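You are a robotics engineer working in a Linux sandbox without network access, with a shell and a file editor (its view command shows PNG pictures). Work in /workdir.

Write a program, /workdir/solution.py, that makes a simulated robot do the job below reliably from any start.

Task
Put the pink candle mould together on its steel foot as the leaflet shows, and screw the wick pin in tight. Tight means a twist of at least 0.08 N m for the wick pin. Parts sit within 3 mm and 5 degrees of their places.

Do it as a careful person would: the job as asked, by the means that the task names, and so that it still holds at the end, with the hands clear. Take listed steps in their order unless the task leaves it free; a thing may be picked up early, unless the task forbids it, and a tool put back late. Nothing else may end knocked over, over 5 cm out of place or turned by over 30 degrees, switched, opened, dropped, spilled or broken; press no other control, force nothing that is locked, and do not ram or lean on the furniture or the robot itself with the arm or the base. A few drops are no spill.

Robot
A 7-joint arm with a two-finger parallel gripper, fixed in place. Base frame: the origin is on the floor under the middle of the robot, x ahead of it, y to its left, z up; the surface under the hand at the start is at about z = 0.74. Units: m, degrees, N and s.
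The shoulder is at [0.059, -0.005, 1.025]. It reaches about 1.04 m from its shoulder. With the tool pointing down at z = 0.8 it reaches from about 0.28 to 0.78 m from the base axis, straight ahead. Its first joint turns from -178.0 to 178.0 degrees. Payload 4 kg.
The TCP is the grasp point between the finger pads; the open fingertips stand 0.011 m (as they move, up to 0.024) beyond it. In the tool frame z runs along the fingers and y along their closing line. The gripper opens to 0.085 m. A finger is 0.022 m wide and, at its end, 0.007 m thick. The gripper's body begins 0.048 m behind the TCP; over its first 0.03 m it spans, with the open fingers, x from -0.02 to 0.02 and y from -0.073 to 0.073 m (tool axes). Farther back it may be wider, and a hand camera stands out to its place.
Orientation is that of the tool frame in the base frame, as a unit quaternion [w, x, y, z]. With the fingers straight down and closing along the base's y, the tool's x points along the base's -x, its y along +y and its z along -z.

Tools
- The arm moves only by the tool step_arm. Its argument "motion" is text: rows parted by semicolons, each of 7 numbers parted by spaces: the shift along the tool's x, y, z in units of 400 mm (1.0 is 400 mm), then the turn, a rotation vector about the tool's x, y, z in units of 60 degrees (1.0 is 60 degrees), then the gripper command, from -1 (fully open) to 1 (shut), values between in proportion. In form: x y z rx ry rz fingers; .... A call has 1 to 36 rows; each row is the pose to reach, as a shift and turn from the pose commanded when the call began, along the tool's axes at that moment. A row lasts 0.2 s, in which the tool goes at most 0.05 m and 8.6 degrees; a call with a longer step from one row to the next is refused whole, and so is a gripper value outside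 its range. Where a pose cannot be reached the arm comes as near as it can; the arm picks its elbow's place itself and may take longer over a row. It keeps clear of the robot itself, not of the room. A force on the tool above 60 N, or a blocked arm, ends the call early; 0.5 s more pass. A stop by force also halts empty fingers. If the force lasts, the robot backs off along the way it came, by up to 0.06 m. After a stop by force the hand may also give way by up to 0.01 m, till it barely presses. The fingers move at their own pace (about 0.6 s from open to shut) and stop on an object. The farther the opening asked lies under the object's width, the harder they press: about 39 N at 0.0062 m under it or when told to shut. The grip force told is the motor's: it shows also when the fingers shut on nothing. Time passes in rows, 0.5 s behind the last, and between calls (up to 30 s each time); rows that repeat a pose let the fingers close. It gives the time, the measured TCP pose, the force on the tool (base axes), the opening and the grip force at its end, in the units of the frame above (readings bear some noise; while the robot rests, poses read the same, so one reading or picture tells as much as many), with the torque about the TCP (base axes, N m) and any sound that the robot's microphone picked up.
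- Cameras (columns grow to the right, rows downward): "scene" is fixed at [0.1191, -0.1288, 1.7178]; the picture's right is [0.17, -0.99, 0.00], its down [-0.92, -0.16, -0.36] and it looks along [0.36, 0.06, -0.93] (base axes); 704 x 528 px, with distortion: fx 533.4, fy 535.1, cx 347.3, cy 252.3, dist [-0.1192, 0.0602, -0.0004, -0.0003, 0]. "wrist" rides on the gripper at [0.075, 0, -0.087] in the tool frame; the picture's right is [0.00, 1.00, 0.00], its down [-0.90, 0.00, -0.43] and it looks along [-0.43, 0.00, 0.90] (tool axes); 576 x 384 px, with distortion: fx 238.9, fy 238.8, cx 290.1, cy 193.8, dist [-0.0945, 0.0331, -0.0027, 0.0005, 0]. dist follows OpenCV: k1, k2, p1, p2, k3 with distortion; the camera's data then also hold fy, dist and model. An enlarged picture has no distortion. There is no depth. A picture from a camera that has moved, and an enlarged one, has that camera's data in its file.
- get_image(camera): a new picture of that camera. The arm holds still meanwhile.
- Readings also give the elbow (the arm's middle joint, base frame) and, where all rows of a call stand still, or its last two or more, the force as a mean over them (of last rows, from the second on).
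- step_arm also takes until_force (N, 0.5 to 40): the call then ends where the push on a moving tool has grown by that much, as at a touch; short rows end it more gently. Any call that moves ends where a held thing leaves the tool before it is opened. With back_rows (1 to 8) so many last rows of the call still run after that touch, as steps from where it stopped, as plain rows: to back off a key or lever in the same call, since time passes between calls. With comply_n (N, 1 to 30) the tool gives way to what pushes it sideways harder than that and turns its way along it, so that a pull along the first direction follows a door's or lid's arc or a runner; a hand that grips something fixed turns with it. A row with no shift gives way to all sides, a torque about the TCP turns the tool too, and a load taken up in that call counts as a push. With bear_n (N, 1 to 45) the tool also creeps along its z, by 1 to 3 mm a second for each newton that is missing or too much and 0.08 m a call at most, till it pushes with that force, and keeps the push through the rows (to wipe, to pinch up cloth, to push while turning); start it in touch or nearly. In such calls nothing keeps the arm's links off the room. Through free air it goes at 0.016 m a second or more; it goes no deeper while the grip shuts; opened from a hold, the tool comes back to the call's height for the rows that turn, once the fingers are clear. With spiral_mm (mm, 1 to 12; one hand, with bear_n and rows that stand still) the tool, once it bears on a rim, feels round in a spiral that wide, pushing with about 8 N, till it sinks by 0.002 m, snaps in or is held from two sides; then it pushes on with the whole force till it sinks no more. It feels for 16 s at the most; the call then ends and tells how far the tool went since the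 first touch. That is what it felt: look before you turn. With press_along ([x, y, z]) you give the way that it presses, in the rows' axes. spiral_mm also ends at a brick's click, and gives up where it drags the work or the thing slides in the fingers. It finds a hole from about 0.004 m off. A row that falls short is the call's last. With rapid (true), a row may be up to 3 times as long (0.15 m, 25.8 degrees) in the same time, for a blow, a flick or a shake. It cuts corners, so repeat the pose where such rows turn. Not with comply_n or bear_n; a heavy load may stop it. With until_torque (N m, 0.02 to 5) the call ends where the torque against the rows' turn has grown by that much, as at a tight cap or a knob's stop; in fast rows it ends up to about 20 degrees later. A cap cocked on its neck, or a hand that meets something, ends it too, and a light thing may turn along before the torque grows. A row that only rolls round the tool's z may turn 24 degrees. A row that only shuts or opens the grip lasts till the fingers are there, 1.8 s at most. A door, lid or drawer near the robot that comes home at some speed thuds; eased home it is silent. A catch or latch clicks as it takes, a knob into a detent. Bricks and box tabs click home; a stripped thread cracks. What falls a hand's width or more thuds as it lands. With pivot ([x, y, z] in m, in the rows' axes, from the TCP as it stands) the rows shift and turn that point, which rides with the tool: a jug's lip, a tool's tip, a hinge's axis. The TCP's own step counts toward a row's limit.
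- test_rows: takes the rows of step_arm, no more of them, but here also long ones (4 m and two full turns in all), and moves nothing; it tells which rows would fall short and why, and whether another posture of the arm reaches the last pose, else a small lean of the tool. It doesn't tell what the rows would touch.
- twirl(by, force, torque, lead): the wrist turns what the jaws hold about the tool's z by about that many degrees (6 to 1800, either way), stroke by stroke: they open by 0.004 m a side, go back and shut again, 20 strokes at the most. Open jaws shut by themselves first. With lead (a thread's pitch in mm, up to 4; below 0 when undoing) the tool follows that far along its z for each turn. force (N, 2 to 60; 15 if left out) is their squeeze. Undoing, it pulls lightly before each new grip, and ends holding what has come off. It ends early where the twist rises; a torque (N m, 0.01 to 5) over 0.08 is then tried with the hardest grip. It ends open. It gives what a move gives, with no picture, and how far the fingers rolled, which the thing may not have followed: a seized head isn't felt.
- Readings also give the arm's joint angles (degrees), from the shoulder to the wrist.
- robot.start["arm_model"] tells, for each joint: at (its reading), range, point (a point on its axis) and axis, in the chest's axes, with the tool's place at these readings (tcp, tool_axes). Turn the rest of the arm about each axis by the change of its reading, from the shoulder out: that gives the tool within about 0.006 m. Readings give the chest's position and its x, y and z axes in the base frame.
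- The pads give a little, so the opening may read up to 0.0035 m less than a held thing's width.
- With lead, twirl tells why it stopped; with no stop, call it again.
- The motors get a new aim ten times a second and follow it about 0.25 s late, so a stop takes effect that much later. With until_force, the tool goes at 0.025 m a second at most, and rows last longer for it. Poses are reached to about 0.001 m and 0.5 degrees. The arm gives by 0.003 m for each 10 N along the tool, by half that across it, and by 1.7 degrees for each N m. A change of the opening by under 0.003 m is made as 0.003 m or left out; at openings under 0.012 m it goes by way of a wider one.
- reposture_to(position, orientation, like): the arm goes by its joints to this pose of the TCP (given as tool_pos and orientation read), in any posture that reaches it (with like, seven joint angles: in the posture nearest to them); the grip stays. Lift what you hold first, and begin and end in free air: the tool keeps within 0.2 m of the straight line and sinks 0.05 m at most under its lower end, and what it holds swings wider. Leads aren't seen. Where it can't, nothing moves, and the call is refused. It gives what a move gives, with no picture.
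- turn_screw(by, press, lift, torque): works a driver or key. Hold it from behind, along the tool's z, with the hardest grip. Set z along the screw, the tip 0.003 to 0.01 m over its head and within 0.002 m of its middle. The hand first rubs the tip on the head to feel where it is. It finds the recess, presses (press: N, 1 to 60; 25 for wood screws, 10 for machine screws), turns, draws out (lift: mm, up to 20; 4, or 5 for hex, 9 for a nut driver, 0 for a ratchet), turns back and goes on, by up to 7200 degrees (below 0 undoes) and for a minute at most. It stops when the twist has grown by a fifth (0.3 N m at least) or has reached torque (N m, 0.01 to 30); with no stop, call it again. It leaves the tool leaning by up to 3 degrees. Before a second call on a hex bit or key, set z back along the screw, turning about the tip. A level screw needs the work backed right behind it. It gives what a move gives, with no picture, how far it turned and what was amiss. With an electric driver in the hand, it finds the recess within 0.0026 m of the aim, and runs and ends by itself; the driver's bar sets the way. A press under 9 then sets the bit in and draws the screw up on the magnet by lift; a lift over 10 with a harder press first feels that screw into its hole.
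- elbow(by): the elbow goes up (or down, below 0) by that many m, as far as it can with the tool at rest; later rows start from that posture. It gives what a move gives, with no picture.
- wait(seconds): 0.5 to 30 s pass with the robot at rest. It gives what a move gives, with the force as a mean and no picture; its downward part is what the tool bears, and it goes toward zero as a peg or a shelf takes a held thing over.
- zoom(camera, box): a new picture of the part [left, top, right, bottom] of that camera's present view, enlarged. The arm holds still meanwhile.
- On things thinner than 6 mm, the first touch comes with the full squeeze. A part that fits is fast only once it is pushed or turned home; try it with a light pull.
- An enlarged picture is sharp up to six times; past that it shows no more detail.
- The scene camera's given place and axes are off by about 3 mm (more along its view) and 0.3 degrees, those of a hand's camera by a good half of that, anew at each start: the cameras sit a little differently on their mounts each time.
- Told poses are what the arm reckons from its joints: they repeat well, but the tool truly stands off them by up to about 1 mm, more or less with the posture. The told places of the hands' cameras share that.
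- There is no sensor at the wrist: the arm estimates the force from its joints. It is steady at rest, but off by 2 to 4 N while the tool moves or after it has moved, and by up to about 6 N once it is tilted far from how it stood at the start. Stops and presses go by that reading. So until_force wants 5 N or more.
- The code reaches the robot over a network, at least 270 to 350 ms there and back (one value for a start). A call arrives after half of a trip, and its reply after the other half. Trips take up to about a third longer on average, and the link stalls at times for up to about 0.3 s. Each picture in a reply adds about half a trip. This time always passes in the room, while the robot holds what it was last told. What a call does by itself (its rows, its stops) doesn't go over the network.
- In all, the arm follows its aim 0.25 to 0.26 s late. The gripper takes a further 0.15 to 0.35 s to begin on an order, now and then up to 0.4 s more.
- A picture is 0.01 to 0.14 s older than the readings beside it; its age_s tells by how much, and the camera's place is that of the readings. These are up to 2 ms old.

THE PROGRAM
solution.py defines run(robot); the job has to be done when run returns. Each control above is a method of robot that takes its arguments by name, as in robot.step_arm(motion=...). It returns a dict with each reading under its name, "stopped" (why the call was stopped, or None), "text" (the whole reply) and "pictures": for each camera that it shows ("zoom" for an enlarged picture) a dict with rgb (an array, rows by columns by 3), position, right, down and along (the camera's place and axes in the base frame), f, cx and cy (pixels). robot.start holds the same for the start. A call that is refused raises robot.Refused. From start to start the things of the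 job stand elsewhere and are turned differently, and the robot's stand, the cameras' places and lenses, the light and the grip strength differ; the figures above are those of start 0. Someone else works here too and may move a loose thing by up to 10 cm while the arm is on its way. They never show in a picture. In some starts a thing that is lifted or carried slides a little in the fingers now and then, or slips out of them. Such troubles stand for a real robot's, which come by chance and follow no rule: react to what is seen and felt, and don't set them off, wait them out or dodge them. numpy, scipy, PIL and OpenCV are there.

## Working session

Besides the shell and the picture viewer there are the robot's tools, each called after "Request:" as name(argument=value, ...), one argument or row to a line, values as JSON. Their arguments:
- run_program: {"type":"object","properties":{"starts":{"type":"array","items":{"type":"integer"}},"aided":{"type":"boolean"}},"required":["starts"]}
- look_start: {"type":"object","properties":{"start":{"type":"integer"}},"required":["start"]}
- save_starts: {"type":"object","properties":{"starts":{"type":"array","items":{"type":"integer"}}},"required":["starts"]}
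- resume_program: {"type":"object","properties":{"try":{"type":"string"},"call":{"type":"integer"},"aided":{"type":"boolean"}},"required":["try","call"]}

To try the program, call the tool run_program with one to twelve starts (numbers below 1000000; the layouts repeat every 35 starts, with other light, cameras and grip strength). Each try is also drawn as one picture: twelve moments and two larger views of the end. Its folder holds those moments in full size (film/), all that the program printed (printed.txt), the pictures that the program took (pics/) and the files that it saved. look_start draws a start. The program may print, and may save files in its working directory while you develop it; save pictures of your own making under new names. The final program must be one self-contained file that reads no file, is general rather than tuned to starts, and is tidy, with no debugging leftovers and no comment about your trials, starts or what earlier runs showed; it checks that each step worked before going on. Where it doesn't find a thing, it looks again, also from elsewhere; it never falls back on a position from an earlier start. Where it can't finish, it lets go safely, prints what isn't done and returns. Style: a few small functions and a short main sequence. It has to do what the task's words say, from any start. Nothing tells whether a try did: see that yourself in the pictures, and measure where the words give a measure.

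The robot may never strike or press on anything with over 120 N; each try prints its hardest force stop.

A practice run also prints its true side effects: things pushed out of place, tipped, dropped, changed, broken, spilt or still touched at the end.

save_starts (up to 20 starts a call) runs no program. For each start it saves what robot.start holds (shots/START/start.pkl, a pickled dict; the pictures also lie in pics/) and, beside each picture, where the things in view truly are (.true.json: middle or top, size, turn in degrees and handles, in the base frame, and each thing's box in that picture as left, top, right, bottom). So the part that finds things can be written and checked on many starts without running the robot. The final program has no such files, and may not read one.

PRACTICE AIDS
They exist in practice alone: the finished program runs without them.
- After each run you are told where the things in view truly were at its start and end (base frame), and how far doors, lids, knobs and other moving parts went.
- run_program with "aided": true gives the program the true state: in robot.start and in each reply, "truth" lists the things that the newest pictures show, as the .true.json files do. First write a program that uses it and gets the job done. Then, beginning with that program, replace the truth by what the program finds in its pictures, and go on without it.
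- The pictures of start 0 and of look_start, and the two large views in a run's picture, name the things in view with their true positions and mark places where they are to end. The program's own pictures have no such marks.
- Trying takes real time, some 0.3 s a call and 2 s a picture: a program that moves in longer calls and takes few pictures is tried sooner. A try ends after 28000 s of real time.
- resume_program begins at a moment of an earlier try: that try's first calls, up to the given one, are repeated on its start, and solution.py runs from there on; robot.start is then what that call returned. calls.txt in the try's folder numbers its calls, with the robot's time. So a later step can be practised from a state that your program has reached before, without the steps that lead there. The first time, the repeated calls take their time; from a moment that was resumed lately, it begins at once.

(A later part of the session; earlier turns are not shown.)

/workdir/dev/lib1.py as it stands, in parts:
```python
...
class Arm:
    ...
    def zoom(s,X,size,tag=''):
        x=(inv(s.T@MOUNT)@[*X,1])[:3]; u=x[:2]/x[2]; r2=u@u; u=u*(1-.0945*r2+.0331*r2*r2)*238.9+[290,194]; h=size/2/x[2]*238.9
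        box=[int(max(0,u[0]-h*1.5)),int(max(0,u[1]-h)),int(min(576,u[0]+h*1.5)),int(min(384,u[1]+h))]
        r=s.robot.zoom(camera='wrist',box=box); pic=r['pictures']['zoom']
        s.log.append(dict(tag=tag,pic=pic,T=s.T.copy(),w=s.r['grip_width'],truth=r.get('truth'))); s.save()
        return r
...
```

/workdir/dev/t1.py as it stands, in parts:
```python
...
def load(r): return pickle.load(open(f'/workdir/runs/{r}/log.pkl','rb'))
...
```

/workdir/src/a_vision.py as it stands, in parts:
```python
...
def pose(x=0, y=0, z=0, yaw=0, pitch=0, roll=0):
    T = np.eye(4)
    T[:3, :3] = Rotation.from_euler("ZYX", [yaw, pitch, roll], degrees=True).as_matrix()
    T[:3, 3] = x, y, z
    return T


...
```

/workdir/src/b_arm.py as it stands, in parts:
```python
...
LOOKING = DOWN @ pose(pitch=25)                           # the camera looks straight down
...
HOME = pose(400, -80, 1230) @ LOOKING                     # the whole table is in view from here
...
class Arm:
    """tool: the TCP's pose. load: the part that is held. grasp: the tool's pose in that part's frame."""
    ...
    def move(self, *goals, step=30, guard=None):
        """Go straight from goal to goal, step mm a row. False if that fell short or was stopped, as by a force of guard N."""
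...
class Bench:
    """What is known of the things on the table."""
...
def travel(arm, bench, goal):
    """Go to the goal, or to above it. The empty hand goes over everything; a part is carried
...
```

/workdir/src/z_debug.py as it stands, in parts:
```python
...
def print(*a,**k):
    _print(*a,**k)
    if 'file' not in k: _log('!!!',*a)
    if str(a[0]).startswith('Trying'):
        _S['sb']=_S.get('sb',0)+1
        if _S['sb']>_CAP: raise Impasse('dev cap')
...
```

Request:
run_program(
  starts=[36,37,38,39,40,41,42,43,44,45,46,47],
)

```text
start 36: the program ran to its end; ended at 25 s after 14 calls; force stops 0; side effects: none; picture: runs/024_start36/film.png
truly, at the start (base frame, m): pink mould half middle [0.585, -0.308, 0.786], turned 160.0 degrees; pink mould half middle [0.643, 0.171, 0.786], turned -151.0 degrees; blue mould band middle [0.63, 0.044, 0.746], turned -180.0 degrees; yellow mould band middle [0.684, -0.065, 0.746], turned 166.0 degrees; red mould band middle [0.596, -0.063, 0.746], turned 53.0 degrees; mould funnel middle [0.727, -0.368, 0.754], turned 35.0 degrees; wick pin middle [0.733, 0.031, 0.82], turned 17.0 degrees
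truly, at the end (base frame, m): pink mould half middle [0.585, -0.308, 0.786], turned 160.0 degrees; pink mould half middle [0.643, 0.171, 0.786], turned -151.0 degrees; blue mould band middle [0.63, 0.044, 0.746], turned -180.0 degrees; yellow mould band middle [0.684, -0.065, 0.746], turned 166.0 degrees; red mould band middle [0.596, -0.063, 0.746], turned 53.0 degrees; mould funnel middle [0.727, -0.368, 0.754], turned 35.0 degrees; wick pin middle [0.733, 0.031, 0.82], turned 17.0 degrees
Stopped: the foot is not to be seen. Not done: fitting the mould half, fitting the mould half, fitting the blue band, fitting the yellow band, fitting the red band, fitting the funnel, fitting the wick pin, tightening the wick pin.

start 37: the program ran to its end; ended at 695 s after 188 calls; force stops 0; side effects: none; picture: runs/024_start37/film.png
truly, at the start (base frame, m): pink mould half middle [0.597, -0.36, 0.786], turned -169.0 degrees; pink mould half middle [0.672, 0.006, 0.786], turned -86.0 degrees; blue mould band middle [0.48, -0.05, 0.746], turned 75.0 degrees; yellow mould band middle [0.684, -0.325, 0.746], turned 134.0 degrees; red mould band middle [0.476, -0.174, 0.746], turned -133.0 degrees; mould funnel middle [0.453, -0.295, 0.754], turned 126.0 degrees; wick pin middle [0.564, 0.056, 0.82], turned -27.0 degrees; pin stand middle [0.565, 0.058, 0.767], turned -117.0 degrees; steel mould foot middle [0.608, -0.185, 0.757], turned -90.0 degrees
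truly, at the end (base frame, m): pink mould half middle [0.608, -0.199, 0.802], turned -90.0 degrees; pink mould half middle [0.608, -0.17, 0.802], turned 90.0 degrees; blue mould band middle [0.608, -0.185, 0.792], turned 90.0 degrees; yellow mould band middle [0.608, -0.185, 0.812], turned 90.0 degrees; red mould band middle [0.608, -0.185, 0.832], turned -90.0 degrees; mould funnel middle [0.608, -0.185, 0.854], turned 90.0 degrees; wick pin middle [0.608, -0.185, 0.828], turned -58.0 degrees; steel mould foot middle [0.608, -0.185, 0.757], turned -90.0 degrees; leaflet middle [0.875, -0.195, 0.873], turned -90.0 degrees; pin stand middle [0.565, 0.058, 0.767], turned -117.0 degrees; clear ribboned lid middle [0.66, -0.512, 0.767], turned 1.0 degrees; orange hexagon wax melt middle [0.503, -0.55, 0.751], turned -73.0 degrees
Trying again: the yellow band is not where it was.
The mould is together and the wick pin is tight.

start 38: the program ran to its end; ended at 679 s after 188 calls; force stops 0; side effects: none; picture: runs/024_start38/film.png
truly, at the start (base frame, m): pink mould half middle [0.661, -0.15, 0.786], turned -45.0 degrees; pink mould half middle [0.693, 0.152, 0.786], turned 42.0 degrees; blue mould band middle [0.542, 0.15, 0.746], turned 0.0 degrees; yellow mould band middle [0.457, -0.234, 0.746], turned -9.0 degrees; red mould band middle [0.457, 0.138, 0.746], turned 136.0 degrees; mould funnel middle [0.482, -0.055, 0.754], turned -120.0 degrees; wick pin middle [0.539, 0.245, 0.82], turned 25.0 degrees; pin stand middle [0.538, 0.246, 0.767], turned -65.0 degrees
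truly, at the end (base frame, m): pink mould half middle [0.608, 0.03, 0.802], turned 90.0 degrees; pink mould half middle [0.608, 0.001, 0.802], turned -90.0 degrees; blue mould band middle [0.608, 0.015, 0.792], turned 90.0 degrees; yellow mould band middle [0.608, 0.015, 0.812], turned 90.0 degrees; red mould band middle [0.608, 0.016, 0.832], turned 90.0 degrees; mould funnel middle [0.608, 0.016, 0.854], turned -90.0 degrees; wick pin middle [0.608, 0.015, 0.828], turned 1.0 degrees; steel mould foot middle [0.608, 0.015, 0.757], turned -90.0 degrees; leaflet middle [0.871, 0.01, 0.873], turned -86.0 degrees; pin stand middle [0.538, 0.246, 0.767], turned -65.0 degrees; clear ribboned lid middle [0.66, -0.312, 0.767], turned 1.0 degrees; orange hexagon wax melt middle [0.503, -0.35, 0.751], turned -73.0 degrees
Trying again: the funnel is not where it was.
The mould is together and the wick pin is tight.

start 39: the program ran to its end; ended at 1091 s after 288 calls; force stops 0; side effects: none; picture: runs/024_start39/film.png
truly, at the start (base frame, m): pink mould half middle [0.709, -0.278, 0.786], turned 92.0 degrees; pink mould half middle [0.59, 0.025, 0.786], turned 34.0 degrees; blue mould band middle [0.482, -0.01, 0.746], turned -64.0 degrees; yellow mould band middle [0.726, -0.173, 0.746], turned 89.0 degrees; red mould band middle [0.699, 0.012, 0.746], turned 170.0 degrees; mould funnel middle [0.475, -0.301, 0.754], turned 127.0 degrees; wick pin middle [0.56, 0.119, 0.82], turned -14.0 degrees; pin stand middle [0.56, 0.121, 0.767], turned -104.0 degrees; steel mould foot middle [0.608, -0.135, 0.757], turned -90.0 degrees
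truly, at the end (base frame, m): pink mould half middle [0.609, -0.121, 0.802], turned 90.0 degrees; pink mould half middle [0.609, -0.15, 0.802], turned -90.0 degrees; blue mould band middle [0.609, -0.136, 0.792], turned -90.0 degrees; yellow mould band middle [0.609, -0.136, 0.812], turned 90.0 degrees; red mould band middle [0.609, -0.136, 0.832], turned 90.0 degrees; mould funnel middle [0.609, -0.136, 0.854], turned 90.0 degrees; wick pin middle [0.608, -0.135, 0.828], turned -28.0 degrees; steel mould foot middle [0.608, -0.135, 0.757], turned -90.0 degrees; leaflet middle [0.87, -0.129, 0.873], turned -90.0 degrees; pin stand middle [0.56, 0.121, 0.767], turned -104.0 degrees; clear ribboned lid middle [0.66, -0.462, 0.767], turned 1.0 degrees; orange hexagon wax melt middle [0.503, -0.5, 0.751], turned -73.0 degrees
Trying again: the mould half slipped out of the fingers.
Trying again: the mould half slipped out of the fingers.
Trying again: the mould half slipped out of the fingers.
Trying again: the mould half slipped out of the fingers.
Trying again: the arm was stopped on its way.
The mould is together and the wick pin is tight.

start 40: the program ran to its end; ended at 592 s after 168 calls; force stops 0; side effects: none; picture: runs/024_start40/film.png
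truly, at the start (base frame, m): pink mould half middle [0.579, 0.053, 0.786], turned 111.0 degrees; pink mould half middle [0.763, -0.171, 0.786], turned 5.0 degrees; blue mould band middle [0.55, 0.144, 0.746], turned -127.0 degrees; yellow mould band middle [0.506, -0.135, 0.746], turned 101.0 degrees; red mould band middle [0.49, 0.05, 0.746], turned 23.0 degrees; mould funnel middle [0.578, -0.229, 0.754], turned -31.0 degrees; wick pin middle [0.7, 0.139, 0.82], turned -5.0 degrees
truly, at the end (base frame, m): pink mould half middle [0.658, -0.07, 0.802], turned 90.0 degrees; pink mould half middle [0.658, -0.099, 0.802], turned -90.0 degrees; blue mould band middle [0.659, -0.084, 0.792], turned 90.0 degrees; yellow mould band middle [0.658, -0.084, 0.812], turned 90.0 degrees; red mould band middle [0.658, -0.084, 0.832], turned -90.0 degrees; mould funnel middle [0.658, -0.084, 0.854], turned -90.0 degrees; wick pin middle [0.658, -0.085, 0.828], turned -28.0 degrees; steel mould foot middle [0.658, -0.085, 0.757], turned -90.0 degrees; leaflet middle [0.912, -0.092, 0.873], turned -89.0 degrees; pin stand middle [0.7, 0.141, 0.767], turned -95.0 degrees; clear ribboned lid middle [0.71, -0.412, 0.767], turned 1.0 degrees; orange hexagon wax melt middle [0.553, -0.45, 0.751], turned -73.0 degrees
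The mould is together and the wick pin is tight.

start 41: the program ran to its end; ended at 668 s after 188 calls; force stops 0; side effects: none; picture: runs/024_start41/film.png
truly, at the start (base frame, m): pink mould half middle [0.52, 0.005, 0.786], turned -6.0 degrees; pink mould half middle [0.719, 0.158, 0.786], turned -155.0 degrees; blue mould band middle [0.461, 0.148, 0.746], turned -24.0 degrees; yellow mould band middle [0.526, -0.231, 0.746], turned -70.0 degrees; red mould band middle [0.724, 0.039, 0.746], turned 6.0 degrees; mould funnel middle [0.719, -0.097, 0.754], turned -133.0 degrees; wick pin middle [0.56, 0.177, 0.82], turned -13.0 degrees; pin stand middle [0.56, 0.179, 0.767], turned -103.0 degrees
truly, at the end (base frame, m): pink mould half middle [0.608, -0.099, 0.802], turned -90.0 degrees; pink mould half middle [0.608, -0.07, 0.802], turned 90.0 degrees; blue mould band middle [0.608, -0.084, 0.792], turned -90.0 degrees; yellow mould band middle [0.608, -0.085, 0.812], turned -90.0 degrees; red mould band middle [0.608, -0.084, 0.832], turned -90.0 degrees; mould funnel middle [0.608, -0.084, 0.854], turned -90.0 degrees; wick pin middle [0.608, -0.085, 0.828], turned -28.0 degrees; steel mould foot middle [0.608, -0.085, 0.757], turned -90.0 degrees; leaflet middle [0.882, -0.085, 0.873], turned -90.0 degrees; pin stand middle [0.56, 0.179, 0.767], turned -103.0 degrees; clear ribboned lid middle [0.66, -0.412, 0.767], turned 1.0 degrees; orange hexagon wax melt middle [0.503, -0.45, 0.751], turned -73.0 degrees
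Trying again: the blue band slipped out of the fingers.
The mould is together and the wick pin is tight.

start 42: the program ran to its end; ended at 602 s after 173 calls; force stops 0; side effects: none; picture: runs/024_start42/film.png
truly, at the start (base frame, m): pink mould half middle [0.731, -0.202, 0.786], turned 136.0 degrees; pink mould half middle [0.7, 0.034, 0.786], turned -103.0 degrees; blue mould band middle [0.567, -0.054, 0.746], turned 118.0 degrees; yellow mould band middle [0.59, -0.195, 0.746], turned -144.0 degrees; red mould band middle [0.772, 0.123, 0.746], turned 112.0 degrees; mould funnel middle [0.586, -0.297, 0.754], turned -72.0 degrees; wick pin middle [0.631, 0.115, 0.82], turned 4.0 degrees
truly, at the end (base frame, m): pink mould half middle [0.708, -0.07, 0.802], turned 89.0 degrees; pink mould half middle [0.708, -0.1, 0.802], turned -91.0 degrees; blue mould band middle [0.708, -0.085, 0.792], turned 89.0 degrees; yellow mould band middle [0.708, -0.085, 0.812], turned -91.0 degrees; red mould band middle [0.708, -0.085, 0.832], turned 89.0 degrees; mould funnel middle [0.708, -0.085, 0.854], turned -91.0 degrees; wick pin middle [0.708, -0.085, 0.828], turned -12.0 degrees; steel mould foot middle [0.708, -0.085, 0.757], turned -90.0 degrees; leaflet middle [0.975, -0.104, 0.873], turned -88.0 degrees; pin stand middle [0.63, 0.117, 0.767], turned -86.0 degrees; clear ribboned lid middle [0.76, -0.412, 0.767], turned 1.0 degrees; orange hexagon wax melt middle [0.603, -0.45, 0.751], turned -73.0 degrees
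The mould is together and the wick pin is tight.

start 43: the program ran to its end; ended at 658 s after 188 calls; force stops 0; side effects: none; picture: runs/024_start43/film.png
truly, at the start (base frame, m): pink mould half middle [0.814, -0.298, 0.786], turned 174.0 degrees; pink mould half middle [0.587, -0.255, 0.786], turned -58.0 degrees; blue mould band middle [0.566, 0.002, 0.746], turned -107.0 degrees; yellow mould band middle [0.672, -0.285, 0.746], turned 176.0 degrees; red mould band middle [0.52, -0.165, 0.746], turned -68.0 degrees; mould funnel middle [0.514, -0.378, 0.754], turned 103.0 degrees; wick pin middle [0.661, 0.139, 0.82], turned 1.0 degrees; steel mould foot middle [0.658, -0.135, 0.757], turned -90.0 degrees; pin stand middle [0.66, 0.141, 0.767], turned -89.0 degrees
truly, at the end (base frame, m): pink mould half middle [0.658, -0.12, 0.802], turned 90.0 degrees; pink mould half middle [0.658, -0.149, 0.802], turned -90.0 degrees; blue mould band middle [0.658, -0.135, 0.792], turned -90.0 degrees; yellow mould band middle [0.658, -0.134, 0.812], turned 90.0 degrees; red mould band middle [0.658, -0.134, 0.832], turned -90.0 degrees; mould funnel middle [0.658, -0.134, 0.854], turned 90.0 degrees; wick pin middle [0.658, -0.135, 0.828], turned -26.0 degrees; steel mould foot middle [0.658, -0.135, 0.757], turned -90.0 degrees; leaflet middle [0.851, -0.034, 0.873], turned -83.0 degrees; pin stand middle [0.66, 0.14, 0.767], turned -89.0 degrees; clear ribboned lid middle [0.71, -0.462, 0.767], turned 1.0 degrees; orange hexagon wax melt middle [0.553, -0.5, 0.751], turned -73.0 degrees
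Trying again: the blue band slipped out of the fingers.
The mould is together and the wick pin is tight.

start 44: the program ran to its end; ended at 927 s after 258 calls; force stops 0; side effects: none; picture: runs/024_start44/film.png
truly, at the start (base frame, m): pink mould half middle [0.758, -0.085, 0.786], turned 39.0 degrees; pink mould half middle [0.675, 0.01, 0.786], turned -20.0 degrees; blue mould band middle [0.518, 0.083, 0.746], turned 44.0 degrees; yellow mould band middle [0.543, -0.189, 0.746], turned -110.0 degrees; red mould band middle [0.522, -0.086, 0.746], turned 167.0 degrees; mould funnel middle [0.558, -0.324, 0.754], turned 152.0 degrees; wick pin middle [0.638, 0.106, 0.82], turned 25.0 degrees; steel mould foot middle [0.658, -0.135, 0.757], turned -90.0 degrees; pin stand middle [0.636, 0.107, 0.767], turned -65.0 degrees
truly, at the end (base frame, m): pink mould half middle [0.659, -0.12, 0.802], turned 90.0 degrees; pink mould half middle [0.658, -0.149, 0.802], turned -90.0 degrees; blue mould band middle [0.659, -0.135, 0.792], turned -90.0 degrees; yellow mould band middle [0.659, -0.135, 0.812], turned -90.0 degrees; red mould band middle [0.659, -0.135, 0.832], turned 90.0 degrees; mould funnel middle [0.659, -0.134, 0.854], turned 90.0 degrees; wick pin middle [0.658, -0.135, 0.828], turned -2.0 degrees; steel mould foot middle [0.658, -0.135, 0.757], turned -90.0 degrees; leaflet middle [0.914, -0.107, 0.873], turned -90.0 degrees; pin stand middle [0.636, 0.107, 0.767], turned -65.0 degrees; clear ribboned lid middle [0.71, -0.462, 0.767], turned 1.0 degrees; orange hexagon wax melt middle [0.553, -0.5, 0.751], turned -73.0 degrees
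Trying again: the mould half is not to be seen in the hand.
Trying again: the mould half slipped out of the fingers.
The mould is together and the wick pin is tight.

start 45: the program ran to its end; ended at 578 s after 175 calls; force stops 0; side effects: none; picture: runs/024_start45/film.png
truly, at the start (base frame, m): pink mould half middle [0.738, -0.244, 0.786], turned -70.0 degrees; pink mould half middle [0.576, 0.075, 0.786], turned 117.0 degrees; blue mould band middle [0.461, 0.104, 0.746], turned 139.0 degrees; yellow mould band middle [0.609, -0.226, 0.746], turned 76.0 degrees; red mould band middle [0.477, 0.01, 0.746], turned 80.0 degrees; mould funnel middle [0.489, -0.188, 0.754], turned 22.0 degrees; wick pin middle [0.621, 0.17, 0.82], turned 32.0 degrees; pin stand middle [0.62, 0.171, 0.767], turned -58.0 degrees
truly, at the end (base frame, m): pink mould half middle [0.607, -0.021, 0.802], turned 90.0 degrees; pink mould half middle [0.608, -0.05, 0.802], turned -90.0 degrees; blue mould band middle [0.607, -0.036, 0.792], turned 90.0 degrees; yellow mould band middle [0.608, -0.035, 0.812], turned 90.0 degrees; red mould band middle [0.608, -0.035, 0.832], turned 90.0 degrees; mould funnel middle [0.608, -0.035, 0.854], turned 90.0 degrees; wick pin middle [0.608, -0.035, 0.827], turned 27.0 degrees; steel mould foot middle [0.608, -0.035, 0.757], turned -90.0 degrees; pin stand middle [0.62, 0.171, 0.767], turned -58.0 degrees; leaflet middle [0.867, 0.008, 0.873], turned -91.0 degrees; clear ribboned lid middle [0.66, -0.362, 0.767], turned 1.0 degrees; orange hexagon wax melt middle [0.503, -0.4, 0.751], turned -73.0 degrees
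The mould is together and the wick pin is tight.

start 46: the program ran to its end; ended at 553 s after 166 calls; force stops 0; side effects: none; picture: runs/024_start46/film.png
truly, at the start (base frame, m): pink mould half middle [0.66, -0.239, 0.786], turned -76.0 degrees; pink mould half middle [0.442, 0.048, 0.786], turned -177.0 degrees; blue mould band middle [0.411, -0.066, 0.746], turned -116.0 degrees; yellow mould band middle [0.439, -0.18, 0.746], turned -156.0 degrees; red mould band middle [0.588, 0.012, 0.746], turned 7.0 degrees; mould funnel middle [0.607, -0.311, 0.754], turned 119.0 degrees; wick pin middle [0.521, 0.105, 0.82], turned 4.0 degrees; pin stand middle [0.52, 0.106, 0.767], turned -86.0 degrees
truly, at the end (base frame, m): pink mould half middle [0.558, -0.149, 0.802], turned -90.0 degrees; pink mould half middle [0.558, -0.12, 0.802], turned 90.0 degrees; blue mould band middle [0.558, -0.135, 0.792], turned -90.0 degrees; yellow mould band middle [0.558, -0.135, 0.812], turned -90.0 degrees; red mould band middle [0.559, -0.135, 0.832], turned -90.0 degrees; mould funnel middle [0.559, -0.135, 0.854], turned 90.0 degrees; wick pin middle [0.558, -0.135, 0.828], turned -24.0 degrees; steel mould foot middle [0.558, -0.135, 0.757], turned -90.0 degrees; leaflet middle [0.828, -0.147, 0.873], turned -88.0 degrees; pin stand middle [0.52, 0.106, 0.767], turned -86.0 degrees; clear ribboned lid middle [0.61, -0.462, 0.767], turned 1.0 degrees; orange hexagon wax melt middle [0.453, -0.5, 0.751], turned -73.0 degrees
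The mould is together and the wick pin is tight.

start 47: the program ran to its end; ended at 571 s after 169 calls; force stops 0; side effects: none; picture: runs/024_start47/film.png
truly, at the start (base frame, m): pink mould half middle [0.651, 0.098, 0.786], turned -117.0 degrees; pink mould half middle [0.491, 0.187, 0.786], turned 14.0 degrees; blue mould band middle [0.559, 0.242, 0.746], turned -92.0 degrees; yellow mould band middle [0.509, -0.112, 0.746], turned 9.0 degrees; red mould band middle [0.501, 0.038, 0.746], turned -157.0 degrees; mould funnel middle [0.51, -0.219, 0.754], turned -145.0 degrees; wick pin middle [0.69, 0.199, 0.82], turned 15.0 degrees
truly, at the end (base frame, m): pink mould half middle [0.658, -0.049, 0.802], turned -90.0 degrees; pink mould half middle [0.658, -0.02, 0.802], turned 90.0 degrees; blue mould band middle [0.658, -0.035, 0.792], turned -90.0 degrees; yellow mould band middle [0.658, -0.035, 0.812], turned -90.0 degrees; red mould band middle [0.658, -0.035, 0.832], turned 90.0 degrees; mould funnel middle [0.658, -0.035, 0.854], turned -90.0 degrees; wick pin middle [0.658, -0.035, 0.828], turned 17.0 degrees; steel mould foot middle [0.658, -0.035, 0.757], turned -90.0 degrees; leaflet middle [0.874, 0.013, 0.873], turned -85.0 degrees; pin stand middle [0.689, 0.2, 0.767], turned -75.0 degrees; clear ribboned lid middle [0.71, -0.362, 0.767], turned 1.0 degrees; orange hexagon wax melt middle [0.553, -0.4, 0.751], turned -73.0 degrees
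The mould is together and the wick pin is tight.
```

```bash
cd /workdir; grep -v "travel\|move" runs/024_start36/log.txt | cut -c1-150 | head; ls runs/024_start36/*.jpg | wc -l; python3 -c "
import cv2,numpy as np
a=[cv2.imread(f'runs/024_start36/v{n:03d}.jpg') for n in (2,3,4,5)]
a=[cv2.resize(x,(576,int(576*x.shape[0]/x.shape[1]))) for x in a]; h=max(x.shape[0] for x in a)
a=[np.pad(x,((0,h-x.shape[0]),(0,0),(0,0))) for x in a]
cv2.imwrite('/tmp/m.png',np.vstack([np.hstack(a[:2]),np.hstack(a[2:])]))"
```

```text
   0.0 run [ 290.4 -239.5 1132.9  180.     0.    -0. ]  w 85.1 F [0.0, 0.0, 0.0] j [ -45    2    1   88    0   90 -134]  
   0.0    refine v001 calibrate 90  share 0.56 [ 293.6 -238.5 1134.2 -180.    -0.  -179.9] d [ 0.2  1.5  1.9  0.  -0.  -0. ]
   0.0    refine v001 calibrate 90  share 0.65 [ 293.6 -238.5 1134.2 -180.    -0.  -179.9] d [ 0.3  1.4 -1.1  0.  -0.  -0. ]
   0.0    refine v001 calibrate 90  share 0.67 [ 293.6 -238.5 1134.2 -180.    -0.  -179.9] d [ 0.3 -1.6 -1.1  0.  -0.  -0. ]
   9.8    locate v003 search 968 brass share 0.28 [ 709.3 -185.8  740.    90.2    0.    -0. ] d [ 0.5 -9.   0.  -0.   0.   0.2]
  17.6    locate v006 search 968 brass share 0.26 [ 709.8 -185.8  740.    90.1    0.    -0. ] d [ 0.5 -7.5  0.  -0.   0.   0.1]
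  21.4    locate v008 search 968 brass share 0.21 [ 709.1 -186.4  740.    90.2    0.    -0. ] d [-0.1 -6.9  0.  -0.   0.   0.2]
  21.4 !!! Stopped: the foot is not to be seen. Not done: fitting the mould half, fitting the mould half, fitting the blue band, fitting the yellow ba
  25.1 run [ 559.7  -80.3 1280.2   -0.   -25.     0. ]  w 85.1 F [-1.4, 1.3, -2.4] j [-14  12  -2  55  -5  89  11]  
  25.1 CPU 2.0990062050000002
8
```

View /tmp/m.png

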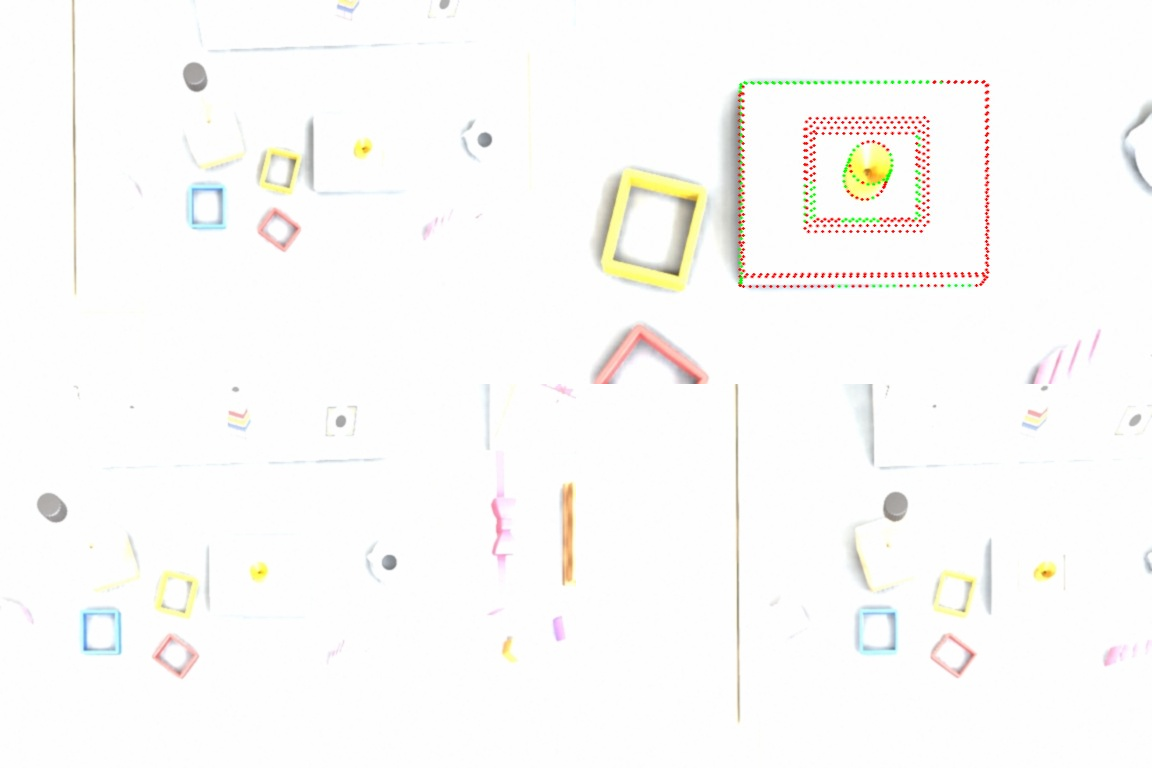

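```bash
cd /workdir; ls runs/024_start36/pics; python3 - <<'E'
import cv2,numpy as np,glob
fs=sorted(glob.glob('runs/024_start36/pics/*.png'))
a=[cv2.imread(f) for f in fs[:3]]
a=[cv2.resize(x,(480,320)) for x in a]
cv2.imwrite('/tmp/m.png',np.hstack(a))
for r in sorted(glob.glob('runs/024_start*'))+sorted(glob.glob('runs/021_start*')):
    fs=sorted(glob.glob(r+'/pics/*.png'))
    print(r[-7:],[(f.split('/')[-1][:7],int(np.median(cv2.imread(f))),round((cv2.imread(f).max(2)>250).mean(),2)) for f in fs[:5]])
E
cat runs/024_start36/pics/000_wrist.json 2>/dev/null | head -c 700
```

```text
000_scene.json
000_scene.png
000_wrist.json
000_wrist.png
001_zoom.json
001_zoom.png
005_zoom.json
005_zoom.png
006_zoom.json
006_zoom.png
009_zoom.json
009_zoom.png
011_zoom.json
011_zoom.png
012_zoom.json
012_zoom.png
015_zoom.json
015_zoom.png
016_zoom.json
016_zoom.png
start36 [('000_sce', 130, np.float64(0.0)), ('000_wri', 255, np.float64(0.79)), ('001_zoo', 255, np.float64(0.78)), ('005_zoo', 255, np.float64(0.97)), ('006_zoo', 255, np.float64(0.93))]
start37 [('000_sce', 117, np.float64(0.0)), ('000_wri', 111, np.float64(0.0)), ('001_zoo', 113, np.float64(0.08)), ('005_zoo', 127, np.float64(0.06)), ('006_zoo', 129, np.float64(0.01))]
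start38 [('000_sce', 125, np.float64(0.0)), ('000_wri', 119, np.float64(0.0)), ('001_zoo', 100, np.float64(0.0)), ('005_zoo', 115, np.float64(0.0)), ('006_zoo', 108, np.float64(0.0))]
start39 [('000_sce', 108, np.float64(0.0)), ('000_wri', 114, np.float64(0.0)), ('001_zoo', 100, np.float64(0.0)), ('005_zoo', 118, np.float64(0.01)), ('006_zoo', 117, np.float64(0.0))]
start40 [('000_sce', 129, np.float64(0.0)), ('000_wri', 115, np.float64(0.0)), ('001_zoo', 94, np.float64(0.0)), ('005_zoo', 111, np.float64(0.0)), ('006_zoo', 103, np.float64(0.0))]
start41 [('000_sce', 102, np.float64(0.0)), ('000_wri', 92, np.float64(0.0)), ('001_zoo', 85, np.float64(0.0)), ('005_zoo', 99, np.float64(0.0)), ('006_zoo', 98, np.float64(0.0))]
start42 [('000_sce', 115, np.float64(0.0)), ('000_wri', 112, np.float64(0.0)), ('001_zoo', 121, np.float64(0.02)), ('005_zoo', 125, np.float64(0.0)), ('006_zoo', 119, np.float64(0.0))]
start43 [('000_sce', 131, np.float64(0.0)), ('000_wri', 107, np.float64(0.0)), ('001_zoo', 89, np.float64(0.0)), ('005_zoo', 104, np.float64(0.0)), ('006_zoo', 96, np.float64(0.0))]
start44 [('000_sce', 129, np.float64(0.0)), ('000_wri', 104, np.float64(0.0)), ('001_zoo', 112, np.float64(0.02)), ('005_zoo', 111, np.float64(0.0)), ('006_zoo', 116, np.float64(0.0))]
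start45 [('000_sce', 109, np.float64(0.0)), ('000_wri', 113, np.float64(0.0)), ('001_zoo', 100, np.float64(0.0)), ('005_zoo', 107, np.float64(0.0)), ('006_zoo', 108, np.float64(0.0))]
start46 [('000_sce', 102, np.float64(0.0)), ('000_wri', 96, np.float64(0.0)), ('001_zoo', 89, np.float64(0.0)), ('005_zoo', 96, np.float64(0.0)), ('006_zoo', 107, np.float64(0.0))]
start47 [('000_sce', 124, np.float64(0.0)), ('000_wri', 129, np.float64(0.0)), ('001_zoo', 111, np.float64(0.04)), ('005_zoo', 122, np.float64(0.01)), ('006_zoo', 124, np.float64(0.01))]
start10 [('000_sce', 126, np.float64(0.0)), ('000_wri', 113, np.float64(0.0)), ('001_zoo', 95, np.float64(0.0)), ('005_zoo', 111, np.float64(0.0)), ('006_zoo', 107, np.float64(0.0))]
start12 [('000_sce', 125, np.float64(0.0)), ('000_wri', 104, np.float64(0.0)), ('001_zoo', 91, np.float64(0.0)), ('005_zoo', 94, np.float64(0.0)), ('006_zoo', 96, np.float64(0.0))]
_start2 [('000_sce', 132, np.float64(0.0)), ('000_wri', 96, np.float64(0.0)), ('001_zoo', 110, np.float64(0.0)), ('005_zoo', 114, np.float64(0.0)), ('006_zoo', 110, np.float64(0.0))]
_start3 [('000_sce', 115, np.float64(0.0)), ('000_wri', 116, np.float64(0.0)), ('001_zoo', 110, np.float64(0.03)), ('005_zoo', 113, np.float64(0.0)), ('006_zoo', 110, np.float64(0.0))]
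_start6 [('000_sce', 136, np.float64(0.0)), ('000_wri', 98, np.float64(0.0)), ('001_zoo', 87, np.float64(0.0)), ('005_zoo', 108, np.float64(0.0)), ('006_zoo', 107, np.float64(0.0))]
_start8 [('000_sce', 152, np.float64(0.0)), ('000_wri', 104, np.float64(0.0)), ('001_zoo', 93, np.float64(0.0)), ('005_zoo', 98, np.float64(0.0)), ('006_zoo', 83, np.float64(0.0))]
{"position": [0.2157, -0.2399, 1.2208], "right": [-0.0005, 1.0, -0.0008], "down": [0.9029, 0.0008, 0.43], "along": [0.43, -0.0005, -0.9029], "f": 238.9, "cx": 290.1, "cy": 193.8, "fy": 238.8, "dist": [-0.0945, 0.0331, -0.0027, 0.0005, 0], "model": "radial", "age_s": 0.05}
```

View /tmp/m.png

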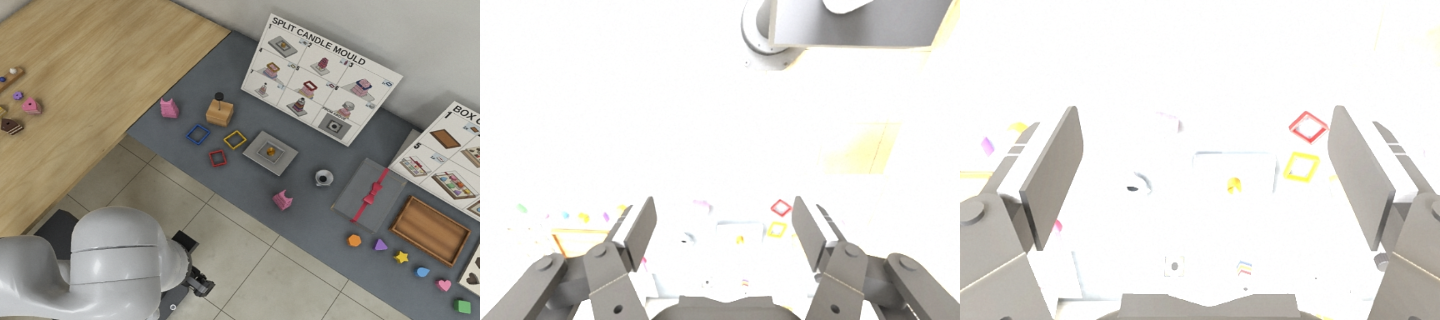

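Request:
save_starts(
  starts=[71,106,141,176,211,48,49,50,51,52,53,54,70,72,73,74,75,76,77,78],
)

```text
shots/71: start.pkl, pics/000_scene.true.json, pics/000_wrist.true.json
shots/106: start.pkl, pics/000_scene.true.json, pics/000_wrist.true.json
shots/141: start.pkl, pics/000_scene.true.json, pics/000_wrist.true.json
shots/176: start.pkl, pics/000_scene.true.json, pics/000_wrist.true.json
shots/211: start.pkl, pics/000_scene.true.json, pics/000_wrist.true.json
shots/48: start.pkl, pics/000_scene.true.json, pics/000_wrist.true.json
shots/49: start.pkl, pics/000_scene.true.json, pics/000_wrist.true.json
shots/50: start.pkl, pics/000_scene.true.json, pics/000_wrist.true.json
shots/51: start.pkl, pics/000_scene.true.json, pics/000_wrist.true.json
shots/52: start.pkl, pics/000_scene.true.json, pics/000_wrist.true.json
shots/53: start.pkl, pics/000_scene.true.json, pics/000_wrist.true.json
shots/54: start.pkl, pics/000_scene.true.json, pics/000_wrist.true.json
shots/70: start.pkl, pics/000_scene.true.json, pics/000_wrist.true.json
shots/72: start.pkl, pics/000_scene.true.json, pics/000_wrist.true.json
shots/73: start.pkl, pics/000_scene.true.json, pics/000_wrist.true.json
shots/74: start.pkl, pics/000_scene.true.json, pics/000_wrist.true.json
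shots/75: start.pkl, pics/000_scene.true.json, pics/000_wrist.true.json
shots/76: start.pkl, pics/000_scene.true.json, pics/000_wrist.true.json
shots/77: start.pkl, pics/000_scene.true.json, pics/000_wrist.true.json
shots/78: start.pkl, pics/000_scene.true.json, pics/000_wrist.true.json
```

```bash
cd /workdir; cat > dev/expo.py <<'E'
import cv2,numpy as np,glob,os
out=[]
for s in sorted(map(int,os.listdir('/workdir/shots'))):
    w=cv2.imread(glob.glob(f'/workdir/shots/{s}/pics/*wrist.png')[0]); c=cv2.imread(glob.glob(f'/workdir/shots/{s}/pics/*scene.png')[0])
    out.append(f'{s}:{int(np.median(w))}/{int(np.median(c))}')
print(' '.join(out))
E
python3 dev/expo.py
```

```text
0:112/140 1:115/129 2:96/132 3:116/115 4:111/144 5:109/114 6:98/136 7:124/136 8:104/152 9:97/137 10:113/126 11:95/105 12:104/125 13:97/124 14:94/135 15:105/164 16:88/109 17:94/118 18:94/111 19:106/125 48:105/157 49:101/122 50:108/121 51:92/121 52:93/114 53:109/123 54:118/126 70:108/131 71:111/125 72:116/133 73:107/113 74:102/109 75:130/128 76:116/114 77:118/110 78:97/155 106:117/127 141:130/123 176:108/122 211:114/127
```

Request:
save_starts(
  starts=[36],
)

```text
shots/36: start.pkl, pics/000_scene.true.json, pics/000_wrist.true.json
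```

```bash
cd /workdir; python3 dev/expo.py | tr ' ' '\n' | grep "^36"; python3 - <<'E'
import pickle,json,glob
for s in (1,36,71):
    d=pickle.load(open(f'/workdir/shots/{s}/start.pkl','rb')); print(s,d['tool_pos'],d['orientation'],d['pictures']['wrist']['rgb'].reshape(-1,3).mean(0))
E
```

```text
36:255/130
1 [0.4332, 0.1538, 1.1201] [0.0, 0.0, 1.0, 0.0] [130.67428476 118.31159125  99.47275119]
36 [0.2904, -0.2395, 1.1329] [0.0, 0.0, 1.0, 0.0] [233.6041531  232.78014685 230.61588542]
71 [0.2581, -0.2741, 1.1177] [0.0, 0.0, 1.0, 0.0] [116.90478968 117.50308793 109.93835449]
```

```bash
cd /workdir; cat src/a_vision.py src/b_arm.py > solution.py; cat >> solution.py <<'E'

def run(robot):
    arm, bench = Arm(robot), Bench()
    def st(tag,p): print(tag,np.median(p['rgb']),(p['rgb'].max(2)>250).mean().round(2))
    print(robot.start['text'][-600:])
    st('get0',robot.get_image(camera='wrist')['pictures']['wrist'])
    travel(arm,bench,HOME)
    for k in range(3):
        r=robot.get_image(camera='wrist'); st('get',r['pictures']['wrist'])
        st('zoom',robot.zoom(camera='wrist',box=[200,100,400,240])['pictures']['zoom'])
        robot.wait(seconds=10)
    print(r['text'][:500])
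    st('scene',robot.zoom(camera='scene',box=[300,150,460,270])['pictures']['zoom'])
    arm.move(pose(640,-185,950)@LOOKING)
    st('get',robot.get_image(camera='wrist')['pictures']['wrist'])
E
```

```text
(no output)
```

Request:
run_program(
  starts=[36],
)

```text
start 36: the program ran to its end; ended at 50 s after 15 calls; force stops 0; side effects: none; picture: runs/027_start36/film.png
truly, at the start (base frame, m): pink mould half middle [0.585, -0.308, 0.786], turned 160.0 degrees; pink mould half middle [0.643, 0.171, 0.786], turned -151.0 degrees; blue mould band middle [0.63, 0.044, 0.746], turned -180.0 degrees; yellow mould band middle [0.684, -0.065, 0.746], turned 166.0 degrees; red mould band middle [0.596, -0.063, 0.746], turned 53.0 degrees; mould funnel middle [0.727, -0.368, 0.754], turned 35.0 degrees; wick pin middle [0.733, 0.031, 0.82], turned 17.0 degrees
truly, at the end (base frame, m): pink mould half middle [0.585, -0.308, 0.786], turned 160.0 degrees; pink mould half middle [0.643, 0.171, 0.786], turned -151.0 degrees; blue mould band middle [0.63, 0.044, 0.746], turned -180.0 degrees; yellow mould band middle [0.684, -0.065, 0.746], turned 166.0 degrees; red mould band middle [0.596, -0.063, 0.746], turned 53.0 degrees; mould funnel middle [0.727, -0.368, 0.754], turned 35.0 degrees; wick pin middle [0.733, 0.031, 0.82], turned 17.0 degrees; steel mould foot middle [0.708, -0.185, 0.757], turned -90.0 degrees; pin stand middle [0.732, 0.032, 0.767], turned -73.0 degrees; leaflet middle [0.97, -0.159, 0.873], turned -88.0 degrees; clear ribboned lid middle [0.76, -0.512, 0.767], turned 1.0 degrees; orange hexagon wax melt middle [0.603, -0.55, 0.751], turned -73.0 degrees
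t: 0.0
tool_pos: [0.2904, -0.2395, 1.1329]
orientation: [0.0, 0.0, 1.0, 0.0]
force: [0.0, 0.0, 0.0]
torque: [0.0, 0.0, 0.0]
grip_width: 0.0851
finger_force: 0.1
joint angles: [-45.1, 2.4, 1.4, 88.1, -0.1, 89.5, -133.5]
elbow: [0.0689, -0.0169, 1.4449]
chest position: [-0.0001, -0.0, 1.0248]
chest axes: [[1.0, 0.0, 0.0], [0.0, 1.0, 0.0], [0.0, 0.0, 1.0]]
get0 254.0 0.77
get 254.0 0.76
zoom 255.0 0.93
get 254.0 0.77
zoom 255.0 0.92
get 254.0 0.77
zoom 255.0 0.93
taken
scene 92.0 0.0
get 255.0 0.78
```

Request:
save_starts(
  starts=[105,107,108,109,110,111,112,113,114,115,116,117,118,119,120,121,122,123,124,140],
)

```text
shots/105: start.pkl, pics/000_scene.true.json, pics/000_wrist.true.json
shots/107: start.pkl, pics/000_scene.true.json, pics/000_wrist.true.json
shots/108: start.pkl, pics/000_scene.true.json, pics/000_wrist.true.json
shots/109: start.pkl, pics/000_scene.true.json, pics/000_wrist.true.json
shots/110: start.pkl, pics/000_scene.true.json, pics/000_wrist.true.json
shots/111: start.pkl, pics/000_scene.true.json, pics/000_wrist.true.json
shots/112: start.pkl, pics/000_scene.true.json, pics/000_wrist.true.json
shots/113: start.pkl, pics/000_scene.true.json, pics/000_wrist.true.json
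shots/114: start.pkl, pics/000_scene.true.json, pics/000_wrist.true.json
shots/115: start.pkl, pics/000_scene.true.json, pics/000_wrist.true.json
shots/116: start.pkl, pics/000_scene.true.json, pics/000_wrist.true.json
shots/117: start.pkl, pics/000_scene.true.json, pics/000_wrist.true.json
shots/118: start.pkl, pics/000_scene.true.json, pics/000_wrist.true.json
shots/119: start.pkl, pics/000_scene.true.json, pics/000_wrist.true.json
shots/120: start.pkl, pics/000_scene.true.json, pics/000_wrist.true.json
shots/121: start.pkl, pics/000_scene.true.json, pics/000_wrist.true.json
shots/122: start.pkl, pics/000_scene.true.json, pics/000_wrist.true.json
shots/123: start.pkl, pics/000_scene.true.json, pics/000_wrist.true.json
shots/124: start.pkl, pics/000_scene.true.json, pics/000_wrist.true.json
shots/140: start.pkl, pics/000_scene.true.json, pics/000_wrist.true.json
```

Request:
save_starts(
  starts=[246,281,316,351,386,421,456,491,526,561,596,631,666,701,736,771,806,841,876,911],
)

```text
shots/246: start.pkl, pics/000_scene.true.json, pics/000_wrist.true.json
shots/281: start.pkl, pics/000_scene.true.json, pics/000_wrist.true.json
shots/316: start.pkl, pics/000_scene.true.json, pics/000_wrist.true.json
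shots/351: start.pkl, pics/000_scene.true.json, pics/000_wrist.true.json
shots/386: start.pkl, pics/000_scene.true.json, pics/000_wrist.true.json
shots/421: start.pkl, pics/000_scene.true.json, pics/000_wrist.true.json
shots/456: start.pkl, pics/000_scene.true.json, pics/000_wrist.true.json
shots/491: start.pkl, pics/000_scene.true.json, pics/000_wrist.true.json
shots/526: start.pkl, pics/000_scene.true.json, pics/000_wrist.true.json
shots/561: start.pkl, pics/000_scene.true.json, pics/000_wrist.true.json
shots/596: start.pkl, pics/000_scene.true.json, pics/000_wrist.true.json
shots/631: start.pkl, pics/000_scene.true.json, pics/000_wrist.true.json
shots/666: start.pkl, pics/000_scene.true.json, pics/000_wrist.true.json
shots/701: start.pkl, pics/000_scene.true.json, pics/000_wrist.true.json
shots/736: start.pkl, pics/000_scene.true.json, pics/000_wrist.true.json
shots/771: start.pkl, pics/000_scene.true.json, pics/000_wrist.true.json
shots/806: start.pkl, pics/000_scene.true.json, pics/000_wrist.true.json
shots/841: start.pkl, pics/000_scene.true.json, pics/000_wrist.true.json
shots/876: start.pkl, pics/000_scene.true.json, pics/000_wrist.true.json
shots/911: start.pkl, pics/000_scene.true.json, pics/000_wrist.true.json
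```

Request:
save_starts(
  starts=[3500,3502,3503,3504,3505,3506,3507,3508,3509,3510,3511,3512,3513,3514,3515,3516,3517,3518,3519,3501],
)

```text
shots/3500: start.pkl, pics/000_scene.true.json, pics/000_wrist.true.json
shots/3502: start.pkl, pics/000_scene.true.json, pics/000_wrist.true.json
shots/3503: start.pkl, pics/000_scene.true.json, pics/000_wrist.true.json
shots/3504: start.pkl, pics/000_scene.true.json, pics/000_wrist.true.json
shots/3505: start.pkl, pics/000_scene.true.json, pics/000_wrist.true.json
shots/3506: start.pkl, pics/000_scene.true.json, pics/000_wrist.true.json
shots/3507: start.pkl, pics/000_scene.true.json, pics/000_wrist.true.json
shots/3508: start.pkl, pics/000_scene.true.json, pics/000_wrist.true.json
shots/3509: start.pkl, pics/000_scene.true.json, pics/000_wrist.true.json
shots/3510: start.pkl, pics/000_scene.true.json, pics/000_wrist.true.json
shots/3511: start.pkl, pics/000_scene.true.json, pics/000_wrist.true.json
shots/3512: start.pkl, pics/000_scene.true.json, pics/000_wrist.true.json
shots/3513: start.pkl, pics/000_scene.true.json, pics/000_wrist.true.json
shots/3514: start.pkl, pics/000_scene.true.json, pics/000_wrist.true.json
shots/3515: start.pkl, pics/000_scene.true.json, pics/000_wrist.true.json
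shots/3516: start.pkl, pics/000_scene.true.json, pics/000_wrist.true.json
shots/3517: start.pkl, pics/000_scene.true.json, pics/000_wrist.true.json
shots/3518: start.pkl, pics/000_scene.true.json, pics/000_wrist.true.json
shots/3519: start.pkl, pics/000_scene.true.json, pics/000_wrist.true.json
shots/3501: start.pkl, pics/000_scene.true.json, pics/000_wrist.true.json
```

```bash
cd /workdir; python3 dev/expo.py | tr ' ' '\n' | awk -F'[:/]' '{n++; if($2>135||$2<85||$3>170||$3<95) print} END{print n}' | tr '\n' ' '
```

```text
36:255/130 105:109/94 316:151/130 101 
```

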